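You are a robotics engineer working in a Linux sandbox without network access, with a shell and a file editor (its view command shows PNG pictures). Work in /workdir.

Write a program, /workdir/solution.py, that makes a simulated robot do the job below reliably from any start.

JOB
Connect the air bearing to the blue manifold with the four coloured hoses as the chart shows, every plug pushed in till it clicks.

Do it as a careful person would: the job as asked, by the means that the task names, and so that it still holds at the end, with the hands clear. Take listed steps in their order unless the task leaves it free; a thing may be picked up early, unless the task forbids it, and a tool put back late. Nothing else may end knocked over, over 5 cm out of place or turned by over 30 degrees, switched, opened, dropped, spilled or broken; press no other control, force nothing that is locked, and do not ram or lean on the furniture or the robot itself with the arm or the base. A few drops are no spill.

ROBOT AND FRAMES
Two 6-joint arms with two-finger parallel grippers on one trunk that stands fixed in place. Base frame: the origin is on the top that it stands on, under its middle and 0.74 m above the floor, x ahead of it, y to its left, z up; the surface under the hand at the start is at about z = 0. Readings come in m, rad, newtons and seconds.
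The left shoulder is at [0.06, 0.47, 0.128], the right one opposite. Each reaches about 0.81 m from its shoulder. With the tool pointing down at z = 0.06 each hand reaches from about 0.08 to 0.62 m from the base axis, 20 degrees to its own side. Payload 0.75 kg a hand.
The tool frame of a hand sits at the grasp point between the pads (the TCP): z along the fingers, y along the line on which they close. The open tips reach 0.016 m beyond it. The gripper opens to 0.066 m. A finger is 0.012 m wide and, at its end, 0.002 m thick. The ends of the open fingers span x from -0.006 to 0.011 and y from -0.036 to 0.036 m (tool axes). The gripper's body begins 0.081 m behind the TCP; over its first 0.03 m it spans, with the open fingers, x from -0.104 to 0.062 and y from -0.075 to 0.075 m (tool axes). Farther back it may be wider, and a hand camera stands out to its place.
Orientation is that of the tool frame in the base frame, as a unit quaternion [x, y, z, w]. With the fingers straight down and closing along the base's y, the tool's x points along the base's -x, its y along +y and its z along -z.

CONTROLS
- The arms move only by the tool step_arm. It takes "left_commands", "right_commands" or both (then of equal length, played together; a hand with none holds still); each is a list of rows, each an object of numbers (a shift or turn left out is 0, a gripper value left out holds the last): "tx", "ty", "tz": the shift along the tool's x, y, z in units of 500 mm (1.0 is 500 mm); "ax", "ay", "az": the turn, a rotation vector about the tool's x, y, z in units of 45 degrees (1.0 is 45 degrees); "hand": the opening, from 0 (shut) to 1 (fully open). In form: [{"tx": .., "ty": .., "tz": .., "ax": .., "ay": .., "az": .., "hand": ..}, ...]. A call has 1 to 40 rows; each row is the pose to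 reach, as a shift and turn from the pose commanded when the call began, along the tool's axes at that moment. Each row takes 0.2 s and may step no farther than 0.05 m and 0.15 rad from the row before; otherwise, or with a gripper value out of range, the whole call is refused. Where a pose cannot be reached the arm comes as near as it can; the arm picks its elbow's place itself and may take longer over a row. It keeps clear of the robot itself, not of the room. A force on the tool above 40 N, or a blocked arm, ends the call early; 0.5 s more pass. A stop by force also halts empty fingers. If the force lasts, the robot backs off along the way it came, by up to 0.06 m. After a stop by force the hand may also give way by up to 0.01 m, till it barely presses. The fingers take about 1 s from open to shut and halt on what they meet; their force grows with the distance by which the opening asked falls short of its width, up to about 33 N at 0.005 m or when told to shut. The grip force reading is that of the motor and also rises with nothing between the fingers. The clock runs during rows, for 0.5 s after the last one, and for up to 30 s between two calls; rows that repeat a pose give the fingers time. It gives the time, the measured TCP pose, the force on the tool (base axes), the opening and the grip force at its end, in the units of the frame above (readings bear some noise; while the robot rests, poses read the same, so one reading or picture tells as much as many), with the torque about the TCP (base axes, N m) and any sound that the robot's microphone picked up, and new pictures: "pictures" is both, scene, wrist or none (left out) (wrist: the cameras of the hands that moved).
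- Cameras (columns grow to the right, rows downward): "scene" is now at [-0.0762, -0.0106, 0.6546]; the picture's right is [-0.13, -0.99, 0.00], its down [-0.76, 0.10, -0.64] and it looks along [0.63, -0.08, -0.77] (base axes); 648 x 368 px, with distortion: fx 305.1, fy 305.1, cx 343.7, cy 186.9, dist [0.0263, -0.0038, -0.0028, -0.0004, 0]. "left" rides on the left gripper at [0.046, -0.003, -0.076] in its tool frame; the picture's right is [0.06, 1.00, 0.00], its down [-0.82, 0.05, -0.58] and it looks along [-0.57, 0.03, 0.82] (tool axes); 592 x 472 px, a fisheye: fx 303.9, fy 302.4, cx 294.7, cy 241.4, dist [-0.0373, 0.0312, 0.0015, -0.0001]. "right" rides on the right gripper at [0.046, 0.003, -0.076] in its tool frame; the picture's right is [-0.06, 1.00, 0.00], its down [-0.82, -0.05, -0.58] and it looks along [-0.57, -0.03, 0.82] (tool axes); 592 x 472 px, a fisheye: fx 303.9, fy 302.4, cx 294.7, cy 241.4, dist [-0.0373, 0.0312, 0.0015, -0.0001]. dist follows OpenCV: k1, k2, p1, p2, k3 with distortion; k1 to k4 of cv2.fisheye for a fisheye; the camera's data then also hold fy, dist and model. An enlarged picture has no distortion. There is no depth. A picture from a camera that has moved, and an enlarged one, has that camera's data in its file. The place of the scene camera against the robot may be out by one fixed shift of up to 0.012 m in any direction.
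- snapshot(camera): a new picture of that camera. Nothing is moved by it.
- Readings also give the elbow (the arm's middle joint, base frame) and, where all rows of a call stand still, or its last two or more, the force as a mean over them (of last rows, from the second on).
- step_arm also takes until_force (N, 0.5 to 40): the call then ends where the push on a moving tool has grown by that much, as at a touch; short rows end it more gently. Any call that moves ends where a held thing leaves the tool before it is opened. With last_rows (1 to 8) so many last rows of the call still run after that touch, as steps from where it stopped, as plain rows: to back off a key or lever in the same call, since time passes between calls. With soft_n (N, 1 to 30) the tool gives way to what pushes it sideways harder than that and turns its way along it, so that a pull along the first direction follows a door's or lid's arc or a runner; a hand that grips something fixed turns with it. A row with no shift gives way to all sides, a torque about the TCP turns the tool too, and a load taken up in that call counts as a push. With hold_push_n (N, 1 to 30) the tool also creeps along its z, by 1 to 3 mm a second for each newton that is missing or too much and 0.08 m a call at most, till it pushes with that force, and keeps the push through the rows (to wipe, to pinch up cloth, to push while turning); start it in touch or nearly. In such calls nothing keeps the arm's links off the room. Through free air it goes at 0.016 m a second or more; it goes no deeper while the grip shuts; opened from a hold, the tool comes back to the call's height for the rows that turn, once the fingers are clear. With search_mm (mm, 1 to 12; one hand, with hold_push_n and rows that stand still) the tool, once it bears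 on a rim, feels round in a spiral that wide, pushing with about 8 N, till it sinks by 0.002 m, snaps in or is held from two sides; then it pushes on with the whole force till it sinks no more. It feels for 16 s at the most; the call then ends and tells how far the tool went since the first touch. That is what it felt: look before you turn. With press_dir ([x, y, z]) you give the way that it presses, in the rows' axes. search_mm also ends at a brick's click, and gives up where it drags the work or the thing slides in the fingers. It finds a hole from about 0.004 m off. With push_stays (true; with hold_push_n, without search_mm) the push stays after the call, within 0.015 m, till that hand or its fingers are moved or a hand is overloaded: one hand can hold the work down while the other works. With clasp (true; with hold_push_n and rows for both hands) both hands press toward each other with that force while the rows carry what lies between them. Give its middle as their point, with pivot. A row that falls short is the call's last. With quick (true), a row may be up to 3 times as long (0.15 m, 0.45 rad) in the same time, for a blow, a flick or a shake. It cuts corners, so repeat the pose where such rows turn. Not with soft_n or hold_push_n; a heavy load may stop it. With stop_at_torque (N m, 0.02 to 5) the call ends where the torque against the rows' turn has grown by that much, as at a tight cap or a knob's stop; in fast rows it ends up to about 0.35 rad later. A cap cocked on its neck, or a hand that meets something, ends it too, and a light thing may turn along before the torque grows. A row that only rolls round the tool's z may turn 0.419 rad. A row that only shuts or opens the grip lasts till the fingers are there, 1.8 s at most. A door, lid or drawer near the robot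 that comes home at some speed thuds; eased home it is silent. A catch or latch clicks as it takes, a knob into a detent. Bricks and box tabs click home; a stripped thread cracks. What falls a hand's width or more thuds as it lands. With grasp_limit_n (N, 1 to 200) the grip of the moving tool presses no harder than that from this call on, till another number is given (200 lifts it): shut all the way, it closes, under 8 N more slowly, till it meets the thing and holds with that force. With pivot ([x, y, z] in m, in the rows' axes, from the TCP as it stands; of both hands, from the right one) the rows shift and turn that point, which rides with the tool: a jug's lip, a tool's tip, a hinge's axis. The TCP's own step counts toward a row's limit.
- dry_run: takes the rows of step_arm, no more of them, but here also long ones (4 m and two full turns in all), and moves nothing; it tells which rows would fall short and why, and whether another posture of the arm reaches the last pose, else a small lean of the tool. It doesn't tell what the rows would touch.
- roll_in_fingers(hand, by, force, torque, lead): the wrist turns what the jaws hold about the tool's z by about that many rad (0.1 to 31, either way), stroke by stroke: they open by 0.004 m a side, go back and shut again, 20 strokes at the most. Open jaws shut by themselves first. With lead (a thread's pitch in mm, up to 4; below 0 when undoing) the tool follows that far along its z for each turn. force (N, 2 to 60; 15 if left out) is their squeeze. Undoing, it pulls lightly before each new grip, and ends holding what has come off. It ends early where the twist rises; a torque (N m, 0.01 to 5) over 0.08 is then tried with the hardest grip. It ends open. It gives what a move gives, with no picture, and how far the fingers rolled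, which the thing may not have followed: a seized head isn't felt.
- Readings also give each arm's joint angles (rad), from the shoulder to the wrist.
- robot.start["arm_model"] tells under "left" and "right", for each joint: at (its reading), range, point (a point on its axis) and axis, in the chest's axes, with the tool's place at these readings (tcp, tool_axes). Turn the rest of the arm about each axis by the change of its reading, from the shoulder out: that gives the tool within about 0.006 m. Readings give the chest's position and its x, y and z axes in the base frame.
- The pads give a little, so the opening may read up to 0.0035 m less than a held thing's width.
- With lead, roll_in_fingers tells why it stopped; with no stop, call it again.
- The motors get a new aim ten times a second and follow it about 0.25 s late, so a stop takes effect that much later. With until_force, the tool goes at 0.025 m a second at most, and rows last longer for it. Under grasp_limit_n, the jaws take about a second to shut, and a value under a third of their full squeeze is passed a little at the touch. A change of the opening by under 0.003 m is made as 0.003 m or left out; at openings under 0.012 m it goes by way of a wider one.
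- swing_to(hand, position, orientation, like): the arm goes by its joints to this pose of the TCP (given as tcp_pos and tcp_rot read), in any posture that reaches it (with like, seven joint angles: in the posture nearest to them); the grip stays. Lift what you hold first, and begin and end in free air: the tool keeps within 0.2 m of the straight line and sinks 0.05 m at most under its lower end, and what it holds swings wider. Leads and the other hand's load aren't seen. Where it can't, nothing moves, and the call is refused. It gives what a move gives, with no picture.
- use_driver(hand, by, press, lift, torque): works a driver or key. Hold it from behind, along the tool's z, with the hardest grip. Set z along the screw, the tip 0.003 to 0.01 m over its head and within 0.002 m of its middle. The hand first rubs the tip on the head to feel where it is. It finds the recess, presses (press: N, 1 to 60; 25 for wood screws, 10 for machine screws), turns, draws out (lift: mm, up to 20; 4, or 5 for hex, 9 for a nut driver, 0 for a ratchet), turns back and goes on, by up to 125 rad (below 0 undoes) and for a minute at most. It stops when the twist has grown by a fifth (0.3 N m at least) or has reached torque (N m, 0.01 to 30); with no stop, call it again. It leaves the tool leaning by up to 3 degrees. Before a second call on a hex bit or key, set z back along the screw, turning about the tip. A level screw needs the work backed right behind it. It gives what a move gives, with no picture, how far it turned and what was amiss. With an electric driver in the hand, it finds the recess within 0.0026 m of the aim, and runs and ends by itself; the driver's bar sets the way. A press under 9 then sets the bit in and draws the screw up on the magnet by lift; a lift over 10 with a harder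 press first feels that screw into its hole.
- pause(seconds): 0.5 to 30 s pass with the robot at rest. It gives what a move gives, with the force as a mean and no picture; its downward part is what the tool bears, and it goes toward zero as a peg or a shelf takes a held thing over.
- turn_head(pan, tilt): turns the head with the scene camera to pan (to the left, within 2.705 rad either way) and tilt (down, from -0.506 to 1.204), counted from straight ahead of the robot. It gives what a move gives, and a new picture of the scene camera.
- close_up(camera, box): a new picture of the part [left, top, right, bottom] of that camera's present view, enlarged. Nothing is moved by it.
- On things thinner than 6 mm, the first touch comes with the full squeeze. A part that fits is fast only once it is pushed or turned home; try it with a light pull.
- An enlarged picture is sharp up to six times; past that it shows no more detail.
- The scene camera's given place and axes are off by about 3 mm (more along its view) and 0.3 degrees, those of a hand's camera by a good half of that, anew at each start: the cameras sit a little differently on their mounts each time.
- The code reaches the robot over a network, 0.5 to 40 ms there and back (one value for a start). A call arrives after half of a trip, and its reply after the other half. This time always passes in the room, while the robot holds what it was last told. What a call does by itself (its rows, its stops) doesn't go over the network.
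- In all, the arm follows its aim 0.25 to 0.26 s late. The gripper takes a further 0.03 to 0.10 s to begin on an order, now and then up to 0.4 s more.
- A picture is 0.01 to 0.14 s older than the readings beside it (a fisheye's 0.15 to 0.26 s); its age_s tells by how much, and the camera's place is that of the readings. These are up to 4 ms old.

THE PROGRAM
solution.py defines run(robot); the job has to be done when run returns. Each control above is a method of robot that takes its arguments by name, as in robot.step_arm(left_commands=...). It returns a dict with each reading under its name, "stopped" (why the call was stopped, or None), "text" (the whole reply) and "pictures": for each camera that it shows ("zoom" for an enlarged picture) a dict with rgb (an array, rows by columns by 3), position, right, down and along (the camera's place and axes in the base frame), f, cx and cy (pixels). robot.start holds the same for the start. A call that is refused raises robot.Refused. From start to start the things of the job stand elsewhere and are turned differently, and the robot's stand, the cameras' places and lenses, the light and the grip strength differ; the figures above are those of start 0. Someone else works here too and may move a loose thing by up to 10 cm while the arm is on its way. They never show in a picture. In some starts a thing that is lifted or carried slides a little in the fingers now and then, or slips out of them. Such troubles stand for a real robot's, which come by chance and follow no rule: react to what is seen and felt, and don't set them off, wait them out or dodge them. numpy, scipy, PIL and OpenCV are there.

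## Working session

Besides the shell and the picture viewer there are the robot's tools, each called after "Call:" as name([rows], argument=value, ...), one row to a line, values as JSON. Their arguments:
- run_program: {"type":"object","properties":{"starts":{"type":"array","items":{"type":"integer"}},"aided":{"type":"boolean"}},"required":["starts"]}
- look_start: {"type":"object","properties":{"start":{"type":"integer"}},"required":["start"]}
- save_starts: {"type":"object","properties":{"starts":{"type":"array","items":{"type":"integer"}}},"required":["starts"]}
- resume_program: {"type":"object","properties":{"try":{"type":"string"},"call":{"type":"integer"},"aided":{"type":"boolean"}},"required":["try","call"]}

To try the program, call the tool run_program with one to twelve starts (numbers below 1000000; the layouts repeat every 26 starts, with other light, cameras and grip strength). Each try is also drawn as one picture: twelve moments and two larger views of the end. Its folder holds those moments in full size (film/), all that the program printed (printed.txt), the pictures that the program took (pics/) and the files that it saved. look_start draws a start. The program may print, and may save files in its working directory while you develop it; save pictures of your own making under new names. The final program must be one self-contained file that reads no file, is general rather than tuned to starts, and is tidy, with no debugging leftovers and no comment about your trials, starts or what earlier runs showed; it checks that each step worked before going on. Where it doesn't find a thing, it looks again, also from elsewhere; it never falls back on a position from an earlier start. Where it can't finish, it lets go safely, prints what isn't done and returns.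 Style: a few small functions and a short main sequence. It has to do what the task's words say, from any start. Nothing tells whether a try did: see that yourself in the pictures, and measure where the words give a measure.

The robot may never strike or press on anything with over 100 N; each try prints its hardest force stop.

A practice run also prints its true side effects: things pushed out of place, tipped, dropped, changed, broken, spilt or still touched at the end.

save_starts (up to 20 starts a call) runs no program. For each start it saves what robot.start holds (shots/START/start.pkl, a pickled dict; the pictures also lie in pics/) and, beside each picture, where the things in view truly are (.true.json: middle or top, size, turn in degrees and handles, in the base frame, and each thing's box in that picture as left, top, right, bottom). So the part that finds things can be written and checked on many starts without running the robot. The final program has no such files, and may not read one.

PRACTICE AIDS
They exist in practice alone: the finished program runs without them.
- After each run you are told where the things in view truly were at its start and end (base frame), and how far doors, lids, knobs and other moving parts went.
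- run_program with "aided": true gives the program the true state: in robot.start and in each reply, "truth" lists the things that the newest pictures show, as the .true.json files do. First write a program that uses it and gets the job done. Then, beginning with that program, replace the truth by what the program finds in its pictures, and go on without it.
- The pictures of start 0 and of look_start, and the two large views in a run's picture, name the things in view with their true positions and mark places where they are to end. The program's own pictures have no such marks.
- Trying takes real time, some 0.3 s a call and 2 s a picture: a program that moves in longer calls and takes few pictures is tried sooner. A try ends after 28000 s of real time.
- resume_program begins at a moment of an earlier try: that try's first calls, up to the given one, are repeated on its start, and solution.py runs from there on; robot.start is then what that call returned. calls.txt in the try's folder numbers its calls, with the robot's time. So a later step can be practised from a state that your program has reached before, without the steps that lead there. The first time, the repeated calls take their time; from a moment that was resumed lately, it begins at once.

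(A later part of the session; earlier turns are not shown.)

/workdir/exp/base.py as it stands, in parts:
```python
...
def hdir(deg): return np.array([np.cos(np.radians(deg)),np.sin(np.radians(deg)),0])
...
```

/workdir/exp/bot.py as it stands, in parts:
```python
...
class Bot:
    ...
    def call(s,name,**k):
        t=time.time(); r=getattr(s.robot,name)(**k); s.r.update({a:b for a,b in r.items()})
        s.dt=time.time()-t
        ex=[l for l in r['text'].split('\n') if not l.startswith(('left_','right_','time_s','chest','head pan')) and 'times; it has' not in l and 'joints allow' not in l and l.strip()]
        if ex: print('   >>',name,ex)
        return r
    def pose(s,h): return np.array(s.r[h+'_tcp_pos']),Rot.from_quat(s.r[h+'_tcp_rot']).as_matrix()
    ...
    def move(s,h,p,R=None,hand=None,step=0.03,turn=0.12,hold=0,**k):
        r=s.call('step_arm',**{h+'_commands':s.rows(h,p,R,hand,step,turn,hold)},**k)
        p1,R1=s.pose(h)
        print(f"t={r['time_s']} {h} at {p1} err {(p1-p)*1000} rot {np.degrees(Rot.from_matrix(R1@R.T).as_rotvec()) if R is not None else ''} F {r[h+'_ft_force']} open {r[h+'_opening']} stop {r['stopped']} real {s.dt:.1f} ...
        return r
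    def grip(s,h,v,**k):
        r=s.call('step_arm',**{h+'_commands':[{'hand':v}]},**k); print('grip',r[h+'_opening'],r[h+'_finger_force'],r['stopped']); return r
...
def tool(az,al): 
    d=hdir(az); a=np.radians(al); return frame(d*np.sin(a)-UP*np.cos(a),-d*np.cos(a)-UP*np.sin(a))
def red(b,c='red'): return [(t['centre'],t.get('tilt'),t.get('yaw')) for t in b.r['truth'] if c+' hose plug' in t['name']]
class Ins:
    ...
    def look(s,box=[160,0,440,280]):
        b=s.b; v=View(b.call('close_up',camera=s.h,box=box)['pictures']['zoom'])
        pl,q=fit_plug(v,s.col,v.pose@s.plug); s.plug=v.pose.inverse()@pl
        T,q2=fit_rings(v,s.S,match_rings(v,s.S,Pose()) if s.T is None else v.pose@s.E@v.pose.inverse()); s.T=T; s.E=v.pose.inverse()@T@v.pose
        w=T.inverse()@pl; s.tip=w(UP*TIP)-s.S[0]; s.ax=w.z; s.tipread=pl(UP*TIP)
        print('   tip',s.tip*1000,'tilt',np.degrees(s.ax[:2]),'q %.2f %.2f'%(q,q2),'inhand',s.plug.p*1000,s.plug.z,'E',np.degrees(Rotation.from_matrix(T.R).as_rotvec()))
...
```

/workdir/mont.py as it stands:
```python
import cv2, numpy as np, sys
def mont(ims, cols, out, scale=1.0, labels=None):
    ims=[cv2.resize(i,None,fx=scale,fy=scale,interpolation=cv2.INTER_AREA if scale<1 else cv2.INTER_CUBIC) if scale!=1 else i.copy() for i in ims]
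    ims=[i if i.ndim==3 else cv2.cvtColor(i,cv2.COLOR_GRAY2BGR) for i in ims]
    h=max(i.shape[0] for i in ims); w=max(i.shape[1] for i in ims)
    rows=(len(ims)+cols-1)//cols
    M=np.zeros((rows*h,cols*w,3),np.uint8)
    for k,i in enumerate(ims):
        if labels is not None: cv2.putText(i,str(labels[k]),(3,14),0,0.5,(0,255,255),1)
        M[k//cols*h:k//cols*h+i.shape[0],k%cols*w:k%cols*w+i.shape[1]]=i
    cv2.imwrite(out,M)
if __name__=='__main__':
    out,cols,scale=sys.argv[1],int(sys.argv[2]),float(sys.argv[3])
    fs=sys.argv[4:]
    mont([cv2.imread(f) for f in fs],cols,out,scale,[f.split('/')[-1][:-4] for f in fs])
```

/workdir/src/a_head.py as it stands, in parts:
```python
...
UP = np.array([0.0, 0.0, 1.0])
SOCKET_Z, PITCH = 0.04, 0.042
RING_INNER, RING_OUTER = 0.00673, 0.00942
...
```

```bash
cd /workdir; tail -28 runs/012_start3/calls.txt | tr '\n' ';'
cat > exp/e9.py <<'E'
def run(robot):
    b=Bot(robot)
    S=np.array([[0.3793-0.042*i,y,0.04] for y in (0.083,-0.0375) for i in range(4)])[[6,4,5,7]]
    I=Ins(b,'right','red',S); I.look()
    for f in [8,14,20,26]:
        p,R=b.pose('right'); d=R.T@(I.T.R@-UP)
        r=b.call('step_arm',right_commands=[{}]*8,hold_push_n=f,press_dir=d.tolist()); print(f,r['time_s'],r['right_tcp_pos'],r['right_ft_force'],r['stopped']); I.look()
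E
cat src/a_head.py src/b_vision.py exp/bot.py exp/e9.py > solution.py
```

```text
35 47.5 s close_up;36 47.5 s close_up;37 49.4 s step_arm;38 49.5 s close_up;39 50.8 s step_arm;40 50.9 s close_up;41 52.2 s step_arm;42 52.2 s close_up;43 53.5 s step_arm;44 53.6 s close_up;45 54.9 s step_arm;46 54.9 s close_up;47 56.6 s step_arm;48 56.7 s close_up;49 58.4 s step_arm;50 58.4 s close_up;51 60.2 s step_arm;52 60.2 s close_up;53 61.9 s step_arm;54 62.0 s close_up;55 63.7 s step_arm;56 63.7 s close_up;57 65.4 s step_arm;58 65.5 s close_up;59 67.2 s step_arm;60 67.2 s close_up;61 68.9 s step_arm;62 69.0 s close_up;
```

Call:
resume_program(try="012_start3", call=48)

```text
start 3: the program ran to its end; ended at 67 s after 9 calls; force stops 0; side effects: ab red a is still touched; ab red b is still touched; picture: runs/013_start3/film.png
truly, at the start (base frame, m): blue test hose middle [0.378, 0.299, 0.004]; blue hose plug middle [0.334, 0.213, 0.008], turned 160.0 degrees; blue hose plug middle [0.398, 0.204, 0.008], turned 171.0 degrees; yellow test hose middle [0.287, -0.353, 0.004]; yellow hose plug middle [0.256, -0.262, 0.008], turned 177.0 degrees; yellow hose plug middle [0.32, -0.262, 0.008], turned 4.0 degrees; red test hose middle [0.182, 0.305, 0.004]; red hose plug middle [0.203, 0.21, 0.008], turned 33.0 degrees; red hose plug middle [0.257, 0.244, 0.008], turned -150.0 degrees; green test hose middle [0.416, -0.349, 0.004]; green hose plug middle [0.367, -0.266, 0.008], turned -173.0 degrees; green hose plug middle [0.43, -0.254, 0.008], turned -176.0 degrees; hose chart middle [0.58, 0.006, 0.133], turned -85.0 degrees
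truly, at the end (base frame, m): blue test hose middle [0.378, 0.299, 0.004]; blue hose plug middle [0.334, 0.213, 0.008], turned 160.0 degrees; blue hose plug middle [0.398, 0.204, 0.008], turned 171.0 degrees; yellow test hose middle [0.287, -0.353, 0.004]; yellow hose plug middle [0.256, -0.262, 0.008], turned 177.0 degrees; yellow hose plug middle [0.32, -0.262, 0.008], turned 4.0 degrees; red test hose middle [0.302, 0.053, 0.198]; red hose plug middle [0.299, -0.023, 0.054], turned 149.0 degrees; red hose plug middle [0.286, 0.088, 0.355], turned 121.0 degrees; hose chart middle [0.58, 0.006, 0.133], turned -85.0 degrees
   tip [-0.176  0.09  -0.306] tilt [ 0.099 -0.349] q 0.66 0.75 inhand [  0.458 -14.154  90.83 ] [-0.018 -0.993  0.12 ] E [ 2.226  3.573 -5.169]
8 59.3 [0.3075, -0.04, 0.0738] [-0.3, -2.9, 10.1] None
   tip [ 0.147  0.215 -5.402] tilt [ 0.78  -4.479] q 0.59 0.75 inhand [  0.553 -14.076  91.176] [-0.04  -0.999  0.036] E [ 2.18   3.54  -5.265]
14 61.6 [0.3083, -0.0372, 0.0725] [-4.1, -6.1, 16.0] None
   tip [ 0.133 -0.045 -5.282] tilt [ 0.332 -9.482] q 0.59 0.72 inhand [  0.577 -13.402  90.544] [-0.043 -0.997 -0.068] E [ 2.14   3.553 -5.244]
20 64.0 [0.3087, -0.0326, 0.0701] [-3.3, -4.9, 23.3] None
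   tip [-0.087 -2.236 -4.112] tilt [ -0.528 -23.697] q 0.55 0.66 inhand [  0.601 -12.443  90.509] [-0.05  -0.937 -0.346] E [ 2.146  3.609 -5.218]
26 66.5 [0.3099, -0.0276, 0.0599] [-3.7, -0.1, 29.7] None
   tip [  2.913  13.474 -12.639] tilt [  2.077 -19.03 ] q 0.31 0.55 inhand [ 0.263 -9.968 98.259] [-0.069 -0.956 -0.285] E [ 1.935  3.594 -5.158]
```

```bash
cd /workdir; P=runs/012_start3/pics; ls $P/*zoom.png | tr '\n' ' '; python3 mont.py tmp/a.png 3 0.9 $(ls $P/*zoom.png | sed -n '9p;11p;14p')
```

```text
runs/012_start3/pics/047_zoom.png runs/012_start3/pics/048_zoom.png runs/012_start3/pics/051_zoom.png runs/012_start3/pics/053_zoom.png runs/012_start3/pics/055_zoom.png runs/012_start3/pics/057_zoom.png runs/012_start3/pics/060_zoom.png runs/012_start3/pics/062_zoom.png runs/012_start3/pics/064_zoom.png runs/012_start3/pics/067_zoom.png runs/012_start3/pics/069_zoom.png runs/012_start3/pics/071_zoom.png runs/012_start3/pics/074_zoom.png runs/012_start3/pics/076_zoom.png runs/012_start3/pics/078_zoom.png 
```

View /workdir/tmp/a.png

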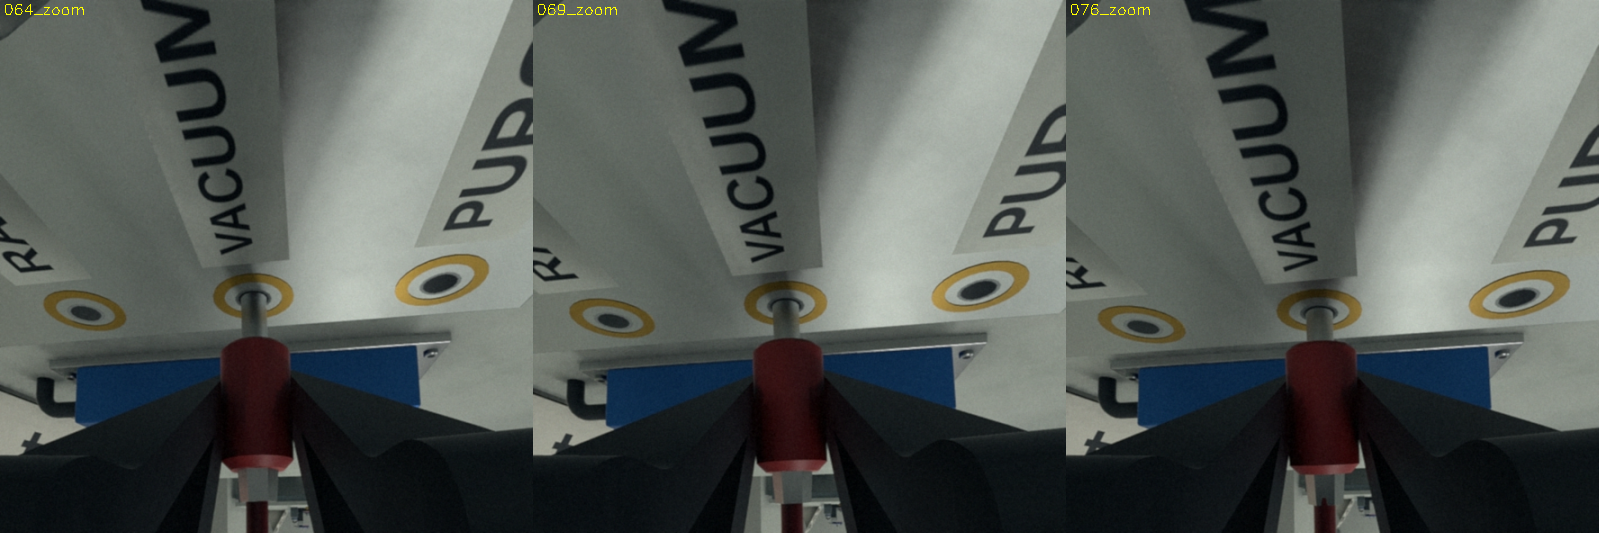

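```bash
cd /workdir; cat > exp/e9.py <<'E'
def run(robot):
    b=Bot(robot)
    S=np.array([[0.3793-0.042*i,y,0.04] for y in (0.083,-0.0375) for i in range(4)])[[6,4,5,7]]
    I=Ins(b,'right','red',S); I.look()
    p0,R0=b.pose('right')
    for k in range(18):
        p,R=b.pose('right'); r=b.move('right',[p0[0],p0[1],p[2]-0.0025],R0,step=0.003,hold=1)
        if k%2: I.look()
E
cat src/a_head.py src/b_vision.py exp/bot.py exp/e9.py > solution.py
cat > last.sh <<'E'
#!/bin/bash
cat $(ls -d /workdir/runs/* | tail -1)/printed.txt | cut -c1-${1:-220}
E
chmod +x last.sh
```

```text
(no output)
```

Call:
resume_program(try="012_start3", call=48)

```text
start 3: the program ran to its end; ended at 76 s after 28 calls; force stops 0; side effects: ab red a is still touched; ab red b is still touched; picture: runs/014_start3/film.png
truly, at the start (base frame, m): blue test hose middle [0.378, 0.299, 0.004]; blue hose plug middle [0.334, 0.213, 0.008], turned 160.0 degrees; blue hose plug middle [0.398, 0.204, 0.008], turned 171.0 degrees; yellow test hose middle [0.287, -0.353, 0.004]; yellow hose plug middle [0.256, -0.262, 0.008], turned 177.0 degrees; yellow hose plug middle [0.32, -0.262, 0.008], turned 4.0 degrees; red test hose middle [0.182, 0.305, 0.004]; red hose plug middle [0.203, 0.21, 0.008], turned 33.0 degrees; red hose plug middle [0.257, 0.244, 0.008], turned -150.0 degrees; green test hose middle [0.416, -0.349, 0.004]; green hose plug middle [0.367, -0.266, 0.008], turned -173.0 degrees; green hose plug middle [0.43, -0.254, 0.008], turned -176.0 degrees; hose chart middle [0.58, 0.006, 0.133], turned -85.0 degrees
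truly, at the end (base frame, m): blue test hose middle [0.378, 0.299, 0.004]; blue hose plug middle [0.334, 0.213, 0.008], turned 160.0 degrees; blue hose plug middle [0.398, 0.204, 0.008], turned 171.0 degrees; yellow test hose middle [0.287, -0.353, 0.004]; yellow hose plug middle [0.256, -0.262, 0.008], turned 177.0 degrees; yellow hose plug middle [0.32, -0.262, 0.008], turned 4.0 degrees; red test hose middle [0.293, 0.025, 0.199]; red hose plug middle [0.299, -0.035, 0.046], turned 147.0 degrees; red hose plug middle [0.286, 0.088, 0.353], turned 121.0 degrees; green test hose middle [0.416, -0.349, 0.004]; green hose plug middle [0.367, -0.266, 0.008], turned -173.0 degrees; hose chart middle [0.58, 0.006, 0.133], turned -85.0 degrees
 err [0.1 1.2 2.4] rot [ 0.069 -0.013 -0.179] F [3.1, 3.0, 10.4] open 0.0146 stop None real 2.2
t=65.3 right at [ 0.307 -0.04   0.07 ] err [0.1 1.  2.5] rot [ 0.35  -0.11  -0.222] F [3.8, 5.9, 10.3] open 0.0146 stop None real 1.9
   tip [ 0.127  0.477 -9.366] tilt [ 1.112 -2.592] q 0.51 0.70 inhand [  0.514 -14.04   91.162] [-0.041 -0.996  0.076] E [ 2.124  3.54  -5.225]
t=66.4 right at [ 0.307 -0.041  0.07 ] err [0.  0.8 2.3] rot [ 0.347 -0.178 -0.075] F [1.3, 4.9, 12.3] open 0.0146 stop None real 2.3
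t=67.4 right at [ 0.307 -0.042  0.069] err [-0.4 -0.2  1.5] rot [-0.098  0.116 -0.034] F [-3.3, 1.7, 11.3] open 0.0146 stop None real 1.8
   tip [  0.274   0.441 -10.389] tilt [ 1.876 -0.368] q 0.52 0.71 inhand [  0.53  -13.881  91.112] [-0.051 -0.991  0.125] E [ 2.142  3.502 -5.276]
t=68.5 right at [ 0.307 -0.042  0.068] err [ 0.  -0.1  1.9] rot [ 0.217 -0.151  0.478] F [-1.5, 0.6, 15.2] open 0.0146 stop None real 1.3
t=69.5 right at [ 0.308 -0.041  0.067] err [0.4 0.2 1.7] rot [0.309 0.196 0.092] F [-1.7, -1.4, 18.0] open 0.0146 stop None real 1.1
   tip [  0.341   1.595 -11.504] tilt [1.833 1.932] q 0.44 0.65 inhand [  0.573 -13.816  90.994] [-0.048 -0.986  0.158] E [ 2.1    3.587 -5.409]
t=70.6 right at [ 0.307 -0.041  0.066] err [0.2 0.6 1.7] rot [ 0.37   0.171 -0.447] F [-3.6, -4.2, 19.4] open 0.0146 stop None real 1.7
t=71.6 right at [ 0.307 -0.041  0.066] err [0.1 0.6 2.3] rot [ 0.311 -0.21   0.005] F [-1.1, -3.3, 22.2] open 0.0146 stop None real 1.1
   tip [  0.183   1.032 -12.208] tilt [ 0.892 -0.906] q 0.52 0.65 inhand [  0.515 -13.614  91.2  ] [-0.032 -0.994  0.106] E [ 2.166  3.459 -5.29 ]
t=72.7 right at [ 0.307 -0.041  0.066] err [0.1 0.7 2.3] rot [ 0.168 -0.128 -0.145] F [-6.5, -4.7, 20.9] open 0.0146 stop None real 1.4
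t=73.7 right at [ 0.307 -0.041  0.066] err [0.1 0.7 2.5] rot [ 0.165 -0.196  0.002] F [-6.8, -3.6, 21.5] open 0.0146 stop None real 1.8
   tip [  0.226   1.419 -12.357] tilt [ 1.101 -0.396] q 0.47 0.64 inhand [  0.521 -13.556  91.294] [-0.034 -0.993  0.115] E [ 2.05   3.504 -5.281]
t=74.8 right at [ 0.307 -0.041  0.066] err [0.2 0.7 2.4] rot [ 0.385 -0.279  0.333] F [-6.0, -3.8, 27.2] open 0.0146 stop None real 1.2
   >> step_arm ['heard: snap']
t=75.8 right at [ 0.307 -0.042  0.061] err [ 0.3 -0.3 -2.3] rot [-0.385  0.279 -0.334] F [-3.2, -1.6, 21.0] open 0.0146 stop None real 1.5
   tip [ -0.772  -6.686 -15.699] tilt [-0.288 -9.136] q 0.26 0.48 inhand [  0.488 -12.718  88.471] [-0.035 -0.999 -0.028] E [ 2.095  3.483 -5.274]
```

```bash
cd /workdir; ./last.sh | head -14
```

```text
   tip [-0.164  0.158 -0.238] tilt [0.051 0.123] q 0.63 0.75 inhand [  0.423 -14.101  90.658] [-0.016 -0.992  0.128] E [ 2.203  3.556 -5.175]
t=58.0 right at [ 0.307 -0.042  0.076] err [-0.4 -0.3 -0.2] rot [ 0.066 -0.08  -0.032] F [2.5, 1.3, 4.6] open 0.0147 stop None real 1.8
t=59.0 right at [ 0.307 -0.041  0.076] err [0.1 0.  2.1] rot [ 0.364  0.036 -0.154] F [-1.5, -3.6, 7.8] open 0.0147 stop None real 1.1
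   tip [ 0.008  0.113 -3.105] tilt [ 0.364 -0.936] q 0.61 0.75 inhand [  0.487 -14.158  90.975] [-0.025 -0.994  0.107] E [ 2.255  3.55  -5.226]
t=60.1 right at [ 0.307 -0.041  0.074] err [0.2 0.4 0.9] rot [-0.119 -0.166  0.191] F [-4.7, -4.5, 5.0] open 0.0146 stop None real 1.2
t=61.1 right at [ 0.307 -0.04   0.074] err [0.2 1.  1.7] rot [ 0.182  0.018 -0.077] F [0.5, -3.7, 9.5] open 0.0146 stop None real 1.2
   tip [ 0.155  0.693 -5.597] tilt [ 0.723 -2.015] q 0.60 0.72 inhand [  0.531 -14.134  91.102] [-0.036 -0.995  0.09 ] E [ 2.224  3.503 -5.181]
t=62.2 right at [ 0.307 -0.04   0.073] err [0.1 1.4 2. ] rot [ 0.459 -0.147  0.026] F [1.0, 2.6, 8.0] open 0.0146 stop None real 1.7
t=63.2 right at [ 0.307 -0.04   0.07 ] err [ 0.   1.3 -0.9] rot [ 0.126 -0.296  0.229] F [2.0, 3.6, 7.8] open 0.0146 stop None real 2.3
   tip [ 0.309  1.383 -9.42 ] tilt [ 1.553 -1.453] q 0.55 0.75 inhand [  0.526 -14.088  91.228] [-0.041 -0.994  0.102] E [ 2.213  3.502 -5.308]
t=64.3 right at [ 0.307 -0.04   0.07 ] err [0.1 1.2 2.4] rot [ 0.069 -0.013 -0.179] F [3.1, 3.0, 10.4] open 0.0146 stop None real 2.2
t=65.3 right at [ 0.307 -0.04   0.07 ] err [0.1 1.  2.5] rot [ 0.35  -0.11  -0.222] F [3.8, 5.9, 10.3] open 0.0146 stop None real 1.9
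   tip [ 0.127  0.477 -9.366] tilt [ 1.112 -2.592] q 0.51 0.70 inhand [  0.514 -14.04   91.162] [-0.041 -0.996  0.076] E [ 2.124  3.54  -5.225]
t=66.4 right at [ 0.307 -0.041  0.07 ] err [0.  0.8 2.3] rot [ 0.347 -0.178 -0.075] F [1.3, 4.9, 12.3] open 0.0146 stop None real 2.3
```

```bash
cd /workdir; sed -i 's/SOCKET_Z, PITCH = 0.04, /SOCKET_Z, PITCH = 0.0365, /' src/a_head.py; cat > exp/e10.py <<'E'
def run(robot):
    b=Bot(robot); J=lambda h:print('    q',b.r[h+'_joint angles'])
    T=robot.start['truth']
    b.move('right',[0.25,-0.35,0.32],tool(60,0))
    r=b.call('turn_head',pan=0.0,tilt=0.8)
    pl=[t for t in T if t['name']=='red hose plug']
    c=np.array(pl[1]['centre']); az=120
    b.move('left',c+[0,0,0.15],tool(30,0)); J('left')
    R=tool(az,0)
    b.move('left',c+[0,0,0.08],tool(az-4,0),hold=2); J('left')
    R=b.pose('left')[1]
    b.move('left',c+[0,0,0.04],R,hand=0.6,hold=2,pictures='wrist')
    b.move('left',c+[0,0,0.012]-hdir(-60)*0.0,R,hand=0.6,step=0.01,hold=2,pictures='wrist')
    b.grip('left',0,pictures='wrist')
    b.move('left',c+[0,0,0.3],R)
    b.move('left',[0.25,0.25,0.35],tool(10,0)); J('left')
    b.move('left',[0.25,0.2,0.35],tool(-90,0),pictures='scene'); J('left')
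    for al in (50,70,90):
        b.move('left',[0.25,0.05,0.35],tool(-90,al)); J('left'); b.call('pause',seconds=2); b.snap('scene'); print(red(b))
E
cat src/a_head.py src/b_vision.py exp/bot.py exp/e10.py > solution.py; sed -i "s/    def snap(s,c).*/    def snap(s,c): return s.call('snapshot',camera=c)['pictures'][c]/" exp/bot.py; grep -c "def snap" exp/bot.py
```

```text
1
```

Call:
run_program(starts=[3], aided=true)

```text
start 3: the program ran to its end; ended at 36 s after 19 calls; force stops 0; side effects: ab red b is still touched; picture: runs/015_start3/film.png
truly, at the start (base frame, m): blue test hose middle [0.378, 0.299, 0.004]; blue hose plug middle [0.334, 0.213, 0.008], turned 160.0 degrees; blue hose plug middle [0.398, 0.204, 0.008], turned 171.0 degrees; yellow test hose middle [0.287, -0.353, 0.004]; yellow hose plug middle [0.256, -0.262, 0.008], turned 177.0 degrees; yellow hose plug middle [0.32, -0.262, 0.008], turned 4.0 degrees; red test hose middle [0.182, 0.305, 0.004]; red hose plug middle [0.203, 0.21, 0.008], turned 33.0 degrees; red hose plug middle [0.257, 0.244, 0.008], turned -150.0 degrees; green test hose middle [0.416, -0.349, 0.004]; green hose plug middle [0.367, -0.266, 0.008], turned -173.0 degrees; green hose plug middle [0.43, -0.254, 0.008], turned -176.0 degrees; hose chart middle [0.58, 0.006, 0.133], turned -85.0 degrees
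truly, at the end (base frame, m): blue test hose middle [0.378, 0.299, 0.004]; blue hose plug middle [0.334, 0.213, 0.008], turned 160.0 degrees; blue hose plug middle [0.398, 0.204, 0.008], turned 171.0 degrees; yellow test hose middle [0.287, -0.353, 0.004]; yellow hose plug middle [0.256, -0.262, 0.008], turned 177.0 degrees; yellow hose plug middle [0.32, -0.262, 0.008], turned 4.0 degrees; red test hose middle [0.309, 0.013, 0.378]; red hose plug middle [0.305, 0.02, 0.25], turned 70.0 degrees; red hose plug middle [0.251, 0.044, 0.356], turned 89.0 degrees; green test hose middle [0.416, -0.349, 0.004]; green hose plug middle [0.367, -0.266, 0.008], turned -173.0 degrees; green hose plug middle [0.43, -0.254, 0.008], turned -176.0 degrees; hose chart middle [0.58, 0.006, 0.133], turned -85.0 degrees
t=2.4 right at [ 0.252 -0.348  0.321] err [1.9 1.8 0.5] rot [ 0.214 -0.141 -0.098] F [5.9, 4.6, 5.2] open 0.0659 stop None real 1.6
t=5.7 left at [0.258 0.242 0.157] err [ 0.8 -2.2 -1.1] rot [-0.03   0.111 -0.093] F [6.5, -7.2, 1.1] open 0.0659 stop None real 1.3
    q [0.855, -0.157, 0.0, 1.988, 0.003, 1.311, 1.374]
t=9.2 left at [0.257 0.245 0.092] err [0.3 0.9 4.3] rot [-0.875 -0.535 -0.424] F [0.1, -0.9, 4.0] open 0.0659 stop None real 2.0
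    q [0.85, -0.098, 0.0, 2.154, 0.003, 1.065, 2.866]
t=10.6 left at [0.257 0.244 0.049] err [0.3 0.2 1. ] rot [ 0.13  -0.214  0.67 ] F [1.1, -0.1, 4.6] open 0.04 stop None real 2.7
t=12.1 left at [0.256 0.244 0.02 ] err [-0.6 -0.2  0.3] rot [-0.062 -0.096  0.158] F [0.8, -0.5, 3.8] open 0.04 stop None real 2.1
grip 0.0146 31.4 None
t=15.9 left at [0.257 0.246 0.304] err [ 0.   1.9 -4.1] rot [ 0.088  0.349 -0.415] F [-5.1, 5.7, -5.9] open 0.0146 stop None real 3.2
t=19.7 left at [0.251 0.25  0.351] err [ 1.1 -0.1  1.5] rot [-0.134  0.218  0.441] F [-5.7, 5.3, -9.0] open 0.0146 stop None real 5.7
    q [0.853, -0.145, 0.0, 1.311, 0.005, 1.976, 1.037]
t=23.2 left at [0.25 0.2  0.35] err [-0.3 -0.3 -0.1] rot [0.567 0.081 0.162] F [-5.6, 6.6, -8.7] open 0.0146 stop None real 5.6
    q [0.962, -0.007, 0.0, 1.162, -0.005, 1.995, -0.611]
t=25.4 left at [0.254 0.047 0.345] err [ 3.7 -2.6 -4.7] rot [ 0.965  0.118 -0.323] F [6.1, -8.5, 5.4] open 0.0146 stop None real 3.1
    q [0.949, -0.072, 0.0, 1.492, 0.541, 1.042, -0.738]
   >> snapshot ['taken']
[([0.296, -0.032, 0.174], 15, 21.0), ([0.254, 0.045, 0.333], 43, 88.0)]
t=29.3 left at [0.247 0.049 0.35 ] err [-3.2 -1.3  0.3] rot [ 0.149 -0.066 -0.942] F [7.0, -7.5, 2.3] open 0.0146 stop None real 1.9
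    q [0.89, -0.192, 0.0, 1.812, 1.098, 0.742, -1.246]
   >> snapshot ['taken']
[([0.296, -0.016, 0.216], 14, 43.0), ([0.248, 0.042, 0.343], 22, 88.0)]
t=33.2 left at [0.248 0.053 0.357] err [-1.9  3.1  7.1] rot [-0.802 -0.917  0.344] F [0.8, -1.6, 3.2] open 0.0146 stop None real 1.9
    q [0.86, -0.204, 0.0, 2.044, 1.89, 0.754, -2.002]
   >> snapshot ['taken']
[([0.305, 0.02, 0.25], 14, 70.0), ([0.251, 0.044, 0.356], 1, 89.0)]
```

```bash
cd /workdir && ls && cat src/a_head.py src/b_vision.py
```

```text
exp
last.sh
lp.py
lv.py
mont.py
pics
runs
shots
solution.py
src
start0
t1.py
t2.py
t3.py
t4.py
tmp
"""Connect the air bearing to the manifold with four hoses, as the chart shows."""
import cv2
import numpy as np
from scipy.optimize import least_squares
from scipy.spatial.transform import Rotation

UP = np.array([0.0, 0.0, 1.0])
SOCKET_Z, PITCH = 0.0365, 0.042
RING_INNER, RING_OUTER = 0.00673, 0.00942
# Plug outlines as (distance from the body's middle towards the tip, radius).
BODY = np.array([(-0.014, 0.006), (-0.012, 0.008), (0.013, 0.008), (0.014, 0.007)])
STEM = np.array([(0.014, 0.003), (0.0283, 0.003), (0.0298, 0.002)])
TIP = STEM[-1, 0]
HUES = {"red": 358, "yellow": 46, "green": 140, "blue": 218}


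# ---------------------------------------------------------------- geometry

def unit(v):
    return v / np.linalg.norm(v, axis=-1, keepdims=True)


def heading(degrees):
    return np.array([np.cos(np.radians(degrees)), np.sin(np.radians(degrees)), 0.0])


def angle(a, b):
    return np.degrees(np.arccos(np.clip(unit(a) @ unit(b), -1, 1)))


def turn(vector):
    return Rotation.from_rotvec(vector).as_matrix()


def turn_between(a, b):
    axis = np.cross(a, b)
    return turn(axis / (np.linalg.norm(axis) + 1e-12) * np.radians(angle(a, b)))


def axes(z, x):
    """The rotation with this z axis and its x axis as near to x as can be."""
    z = unit(z)
    x = unit(x - z * (x @ z))
    return np.column_stack([x, np.cross(z, x), z])


class Pose:
    """A rigid transform; pose(points) applies it and a @ b chains two."""

    def __init__(self, p=(0, 0, 0), R=np.eye(3)):
        self.p, self.R = np.array(p, float), np.array(R, float)

    def __call__(self, points):
        return np.asarray(points) @ self.R.T + self.p

    def __matmul__(self, other):
        return Pose(self(other.p), self.R @ other.R)

    @property
    def z(self):
        return self.R[:, 2]

    def inverse(self):
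        return Pose(-self.R.T @ self.p, self.R.T)

    def shifted(self, shift):
        return Pose(self.p + shift, self.R)

    def turned(self, R, pivot):
        return Pose(pivot + R @ (self.p - pivot), R @ self.R)


# ---------------------------------------------------------------- pictures

class View:
    """A picture with its camera."""

    def __init__(self, picture):
        self.rgb = picture["rgb"].astype(np.float32)
        self.pose = Pose(picture["position"], axes(np.array(picture["along"]), np.array(picture["right"])))
        self.f = np.array([picture["f"], picture.get("fy", picture["f"])])
        self.c = np.array([picture["cx"], picture["cy"]])
        self.fisheye = picture.get("model") == "fisheye"
        self.dist = np.array(picture.get("dist", np.zeros(5)), float)

    def project(self, points):
        q = self.pose.inverse()(points)
        if self.fisheye:
            r = np.hypot(q[..., :1], q[..., 1:2]) + 1e-12
            t = np.minimum(np.arctan2(r, q[..., 2:]), 1.5)
            return q[..., :2] / r * t * np.polyval(np.r_[self.dist[::-1], 1], t * t) * self.f + self.c
        n = np.clip(q[..., :2] / np.maximum(q[..., 2:], 1e-6), -2.5, 2.5)
        k1, k2, p1, p2, _ = self.dist
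        rr, tangential = (n * n).sum(-1, keepdims=True), np.array([p2, p1])
        n = n * (1 + k1 * rr + k2 * rr * rr + 2 * (n @ tangential)[..., None]) + rr * tangential
        return n * self.f + self.c

    def rays(self, pixels):
        K = np.array([[self.f[0], 0, self.c[0]], [0, self.f[1], self.c[1]], [0, 0, 1]])
        undistort = cv2.fisheye.undistortPoints if self.fisheye else cv2.undistortPoints
        n = undistort(np.array(pixels, float).reshape(-1, 1, 2), K, self.dist).reshape(-1, 2)
        return unit(np.c_[n, np.ones(len(n))] @ self.pose.R.T)

    def shows(self, pixels, margin=2):
        return ((pixels >= margin) & (pixels < np.array(self.rgb.shape[1::-1]) - margin - 1)).all(-1)

    def flatten(self, plane, size, step):
        """The picture laid onto the x-y plane of a pose, and the points of that plane."""
        x, y = (np.arange(-s / 2, s / 2, step) for s in size)
        points = plane(np.stack([*np.meshgrid(x, y), np.zeros((len(y), len(x)))], -1))
        return sample(self.rgb, self.project(points), cv2.BORDER_CONSTANT), points


def sample(image, pixels, border=cv2.BORDER_REPLICATE):
    return cv2.remap(image, pixels.astype(np.float32), None, cv2.INTER_LINEAR, borderMode=border)


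def blur(image, sigma):
    return cv2.GaussianBlur(image, (0, 0), sigma)


def tint(rgb, colour):
    """How strongly each pixel leans to a hose colour; grey gives 0."""
    r, g, b = np.moveaxis(rgb, -1, 0)
    return {"red": r - np.maximum(g, b) - np.maximum(g - b, 0), "green": g - np.maximum(r, b),
            "blue": b - np.maximum(r, g), "yellow": np.minimum(r - b, 1.5 * (g - b))}[colour]


def find_edges(image, pixels, normals, reach):
    """Where an image falls off along each normal: the offsets and the edges' strengths."""
    step = max(reach / 12, 0.5)
    t = np.arange(-reach - 2 * step, reach + 2.5 * step, step)
    along = normals[:, ::-1] * [1, -1]
    profile = sum(sample(image, (pixels + s * along)[:, None] + normals[:, None] * t[:, None]) for s in (-1.5, 0, 1.5))
    fall = (profile[:, :-2] - profile[:, 2:]) / 3
    fall = np.linalg.norm(fall, axis=2) if fall.ndim == 3 else fall
    t = t[1:-1]
    k = 1 + np.argmax((np.sqrt(np.maximum(fall, 0)) * np.exp(-0.5 * (t / reach) ** 2))[:, 1:-1], axis=1)
    before, peak, after = (fall[np.arange(len(k)), k + i] for i in (-1, 0, 1))
    within = np.clip(0.5 * (before - after) / np.minimum(before - 2 * peak + after, -1e-6), -0.5, 0.5)
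    return t[k] + within * step, np.where(peak >= np.maximum(before, after), peak, 0)


def fit_outline(view, outline, guess, pivot, slack, reaches):
    """Move a model till its outline lies on the picture's edges.

    outline(pose) yields (edge image, model points, outward normals in the picture). The model turns
    about the pivot; slack is its likely error (m, rad); reaches are the edge search widths (m).
    Returns the pose and the share of the outline that the picture bears out.
    """
    centre = guess(pivot)
    scale = view.f[0] / np.linalg.norm(centre - view.pose.p)
    x, sigma = np.zeros(6), np.repeat(slack, 3)

    def place(x):
        return guess.turned(turn(x[3:]), centre).shifted(x[:3])

    for reach in reaches:
        reach, found = max(reach * scale, 2.5), []
        for image, points, normals in outline(place(x)):
            pixels = view.project(place(x)(points))
            seen = view.shows(pixels)
            if seen.any():
                offsets, strength = find_edges(image, pixels[seen], normals[seen], reach)
                found.append((points[seen], normals[seen], pixels[seen] + normals[seen] * offsets[:, None],
                              np.clip(strength / 5 - 0.4, 0, 1)))
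        if not found:
            return guess, 0.0
        points, normals, edges, trust = map(np.concatenate, zip(*found))
        width = max(reach / 4, 0.8)

        def misses(x):
            return ((view.project(place(x)(points)) - edges) * normals).sum(1) / width

        for _ in range(3):
            weight = 0.5 * np.sqrt(trust / (1 + misses(x) ** 2))
            x = least_squares(lambda x: np.r_[misses(x) * weight, x / sigma], x, method="lm", x_scale=sigma, max_nfev=15).x
    return place(x), float(np.mean(trust * (np.abs(misses(x)) < 2)))


def circle(radius, count):
    t = np.arange(count) * 2 * np.pi / count
    return radius * np.c_[np.cos(t), np.sin(t), np.zeros(count)]


# ---------------------------------------------------------------- plugs

def silhouette(view, pose, profile, count):
    """Points spread round the outline of a convex turned part, with their normals in the picture."""
    points = np.concatenate([circle(radius, 48) + UP * height for height, radius in profile])
    pixels = view.project(pose(points))
    corners = cv2.convexHull(pixels.astype(np.float32), returnPoints=False)[:, 0]
    corners = np.r_[corners, corners[:1]]
    sides = np.diff(pixels[corners], axis=0) + 1e-9
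    length = np.r_[0, np.cumsum(np.linalg.norm(sides, axis=1))]
    at = (np.arange(count) + 0.5) / count * length[-1]
    normals = unit(sides[np.searchsorted(length, at) - 1, ::-1] * [1, -1])
    return np.column_stack([np.interp(at, length, points[corners, i]) for i in range(3)]), normals


def fit_plug(view, colour, guess, slack=(0.01, 0.2), reach=0.004):
    """The pose of a plug (origin in its body, z towards the tip) and how well the picture bears it out."""
    smooth = blur(view.rgb, 0.8)
    tinted, even = tint(smooth, colour), 20 * np.sqrt(smooth + 5)

    def body(pose, image=tinted):
        points, normals = silhouette(view, pose, BODY, 120)
        eye = pose.inverse()(view.pose.p)
        behind = (points[:, 2] * eye[2] > 0) & (np.abs(points @ unit(np.cross(UP, eye))) < 0.005)
        yield image, points[~behind], normals[~behind]

    def body_and_stem(pose):
        yield from body(pose, np.dstack([even, 2 * tinted]))
        points, normals = silhouette(view, pose, STEM, 70)
        free = points[:, 2] > STEM[0, 0] + 0.003
        yield even, points[free], normals[free]

    pose, _ = fit_outline(view, body, guess, np.zeros(3), slack, [reach, reach, 0.002, 0.001])
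    return fit_outline(view, body_and_stem, pose, np.zeros(3), slack, [0.001, 0.0006, 0.0004, 0.0003])


# ---------------------------------------------------------------- sockets

def fit_rings(view, sockets, guess, slack=(0.01, 0.06), reach=0.003):
    """The transform that lays the sockets' brass rings onto a picture, and how well it fits."""
    brass = tint(blur(view.rgb, 0.8), "yellow")

    def rings(pose):
        for radius, outward in ((RING_OUTER, 1), (RING_INNER, -1)):
            rim = sockets[:, None] + circle(radius, 32)
            pixels = view.project(pose(rim))
            normals = unit((np.roll(pixels, -1, 1) - np.roll(pixels, 1, 1))[..., ::-1] * [1, -1] + 1e-9)
            normals *= np.sign((normals * (pixels - pixels.mean(1, keepdims=True))).sum(-1, keepdims=True))
            yield brass, rim.reshape(-1, 3), outward * normals.reshape(-1, 2)

    return fit_outline(view, rings, guess, sockets[0], slack, [reach, reach, 0.0015, 0.0008, 0.0004])


def spot_rings(view, plane, size):
    """Middles of the ring-like brass marks on a plane, the clearest first."""
    step = 0.0007
    flat, points = view.flatten(plane, size, step)
    flat = blur(flat, 0.8)
    brass = np.clip(tint(flat, "yellow") / (flat.mean(2) + 15) - 0.05, 0, 0.3)
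    y, x = np.mgrid[-22:23, -22:23] * step
    r, sector = np.hypot(x, y), (np.arctan2(y, x) * 3 / np.pi + 3).astype(int) % 6

    def mean(region):
        return cv2.filter2D(brass, -1, (region / region.sum()).astype(np.float32))

    arcs = np.sort([mean((r > RING_INNER) & (r < RING_OUTER) & (sector == k)) for k in range(6)], axis=0)
    score = arcs[:4].mean(0) - mean(r < 0.004) - mean((r > 0.012) & (r < 0.015))
    peaks = (score > 0.03) & (score >= cv2.dilate(score, np.ones((31, 31), np.uint8)))
    return points[peaks][np.argsort(-score[peaks])]


def match_rings(view, sockets, guess, slack=(0.008, 0.06)):
    """The transform near the guess that puts most sockets on ring-like marks in the picture."""
    eye, best, sigma = view.pose.p, (0, guess), np.repeat(slack, 3)
    rays = unit(spot_rings(view, guess @ Pose(sockets.mean(0)), (0.3, 0.3))[:12] - eye)

    def place(x):
        return guess.turned(turn(x[3:]), eye).shifted(x[:3])

    def gaps(x):
        return np.cross((place(x)(sockets) - eye)[:, None], rays)

    for ray in rays:
        for socket in guess(sockets):
            if angle(socket - eye, ray) < 10:
                x = np.r_[0, 0, 0, np.cross(unit(socket - eye), ray)]
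                for limit in (0.014, 0.008, 0.003):
                    sizes = np.linalg.norm(gaps(x), axis=2)
                    pairs = (sizes < limit) & (sizes == sizes.min(1, keepdims=True))
                    x = least_squares(lambda x: np.r_[gaps(x)[pairs].ravel() / 0.001, x / sigma], x, x_scale=sigma).x
                best = max(best, (pairs.sum() - 0.15 * np.sum((x / sigma) ** 2), place(x)), key=lambda b: b[0])
    return best[1]
```

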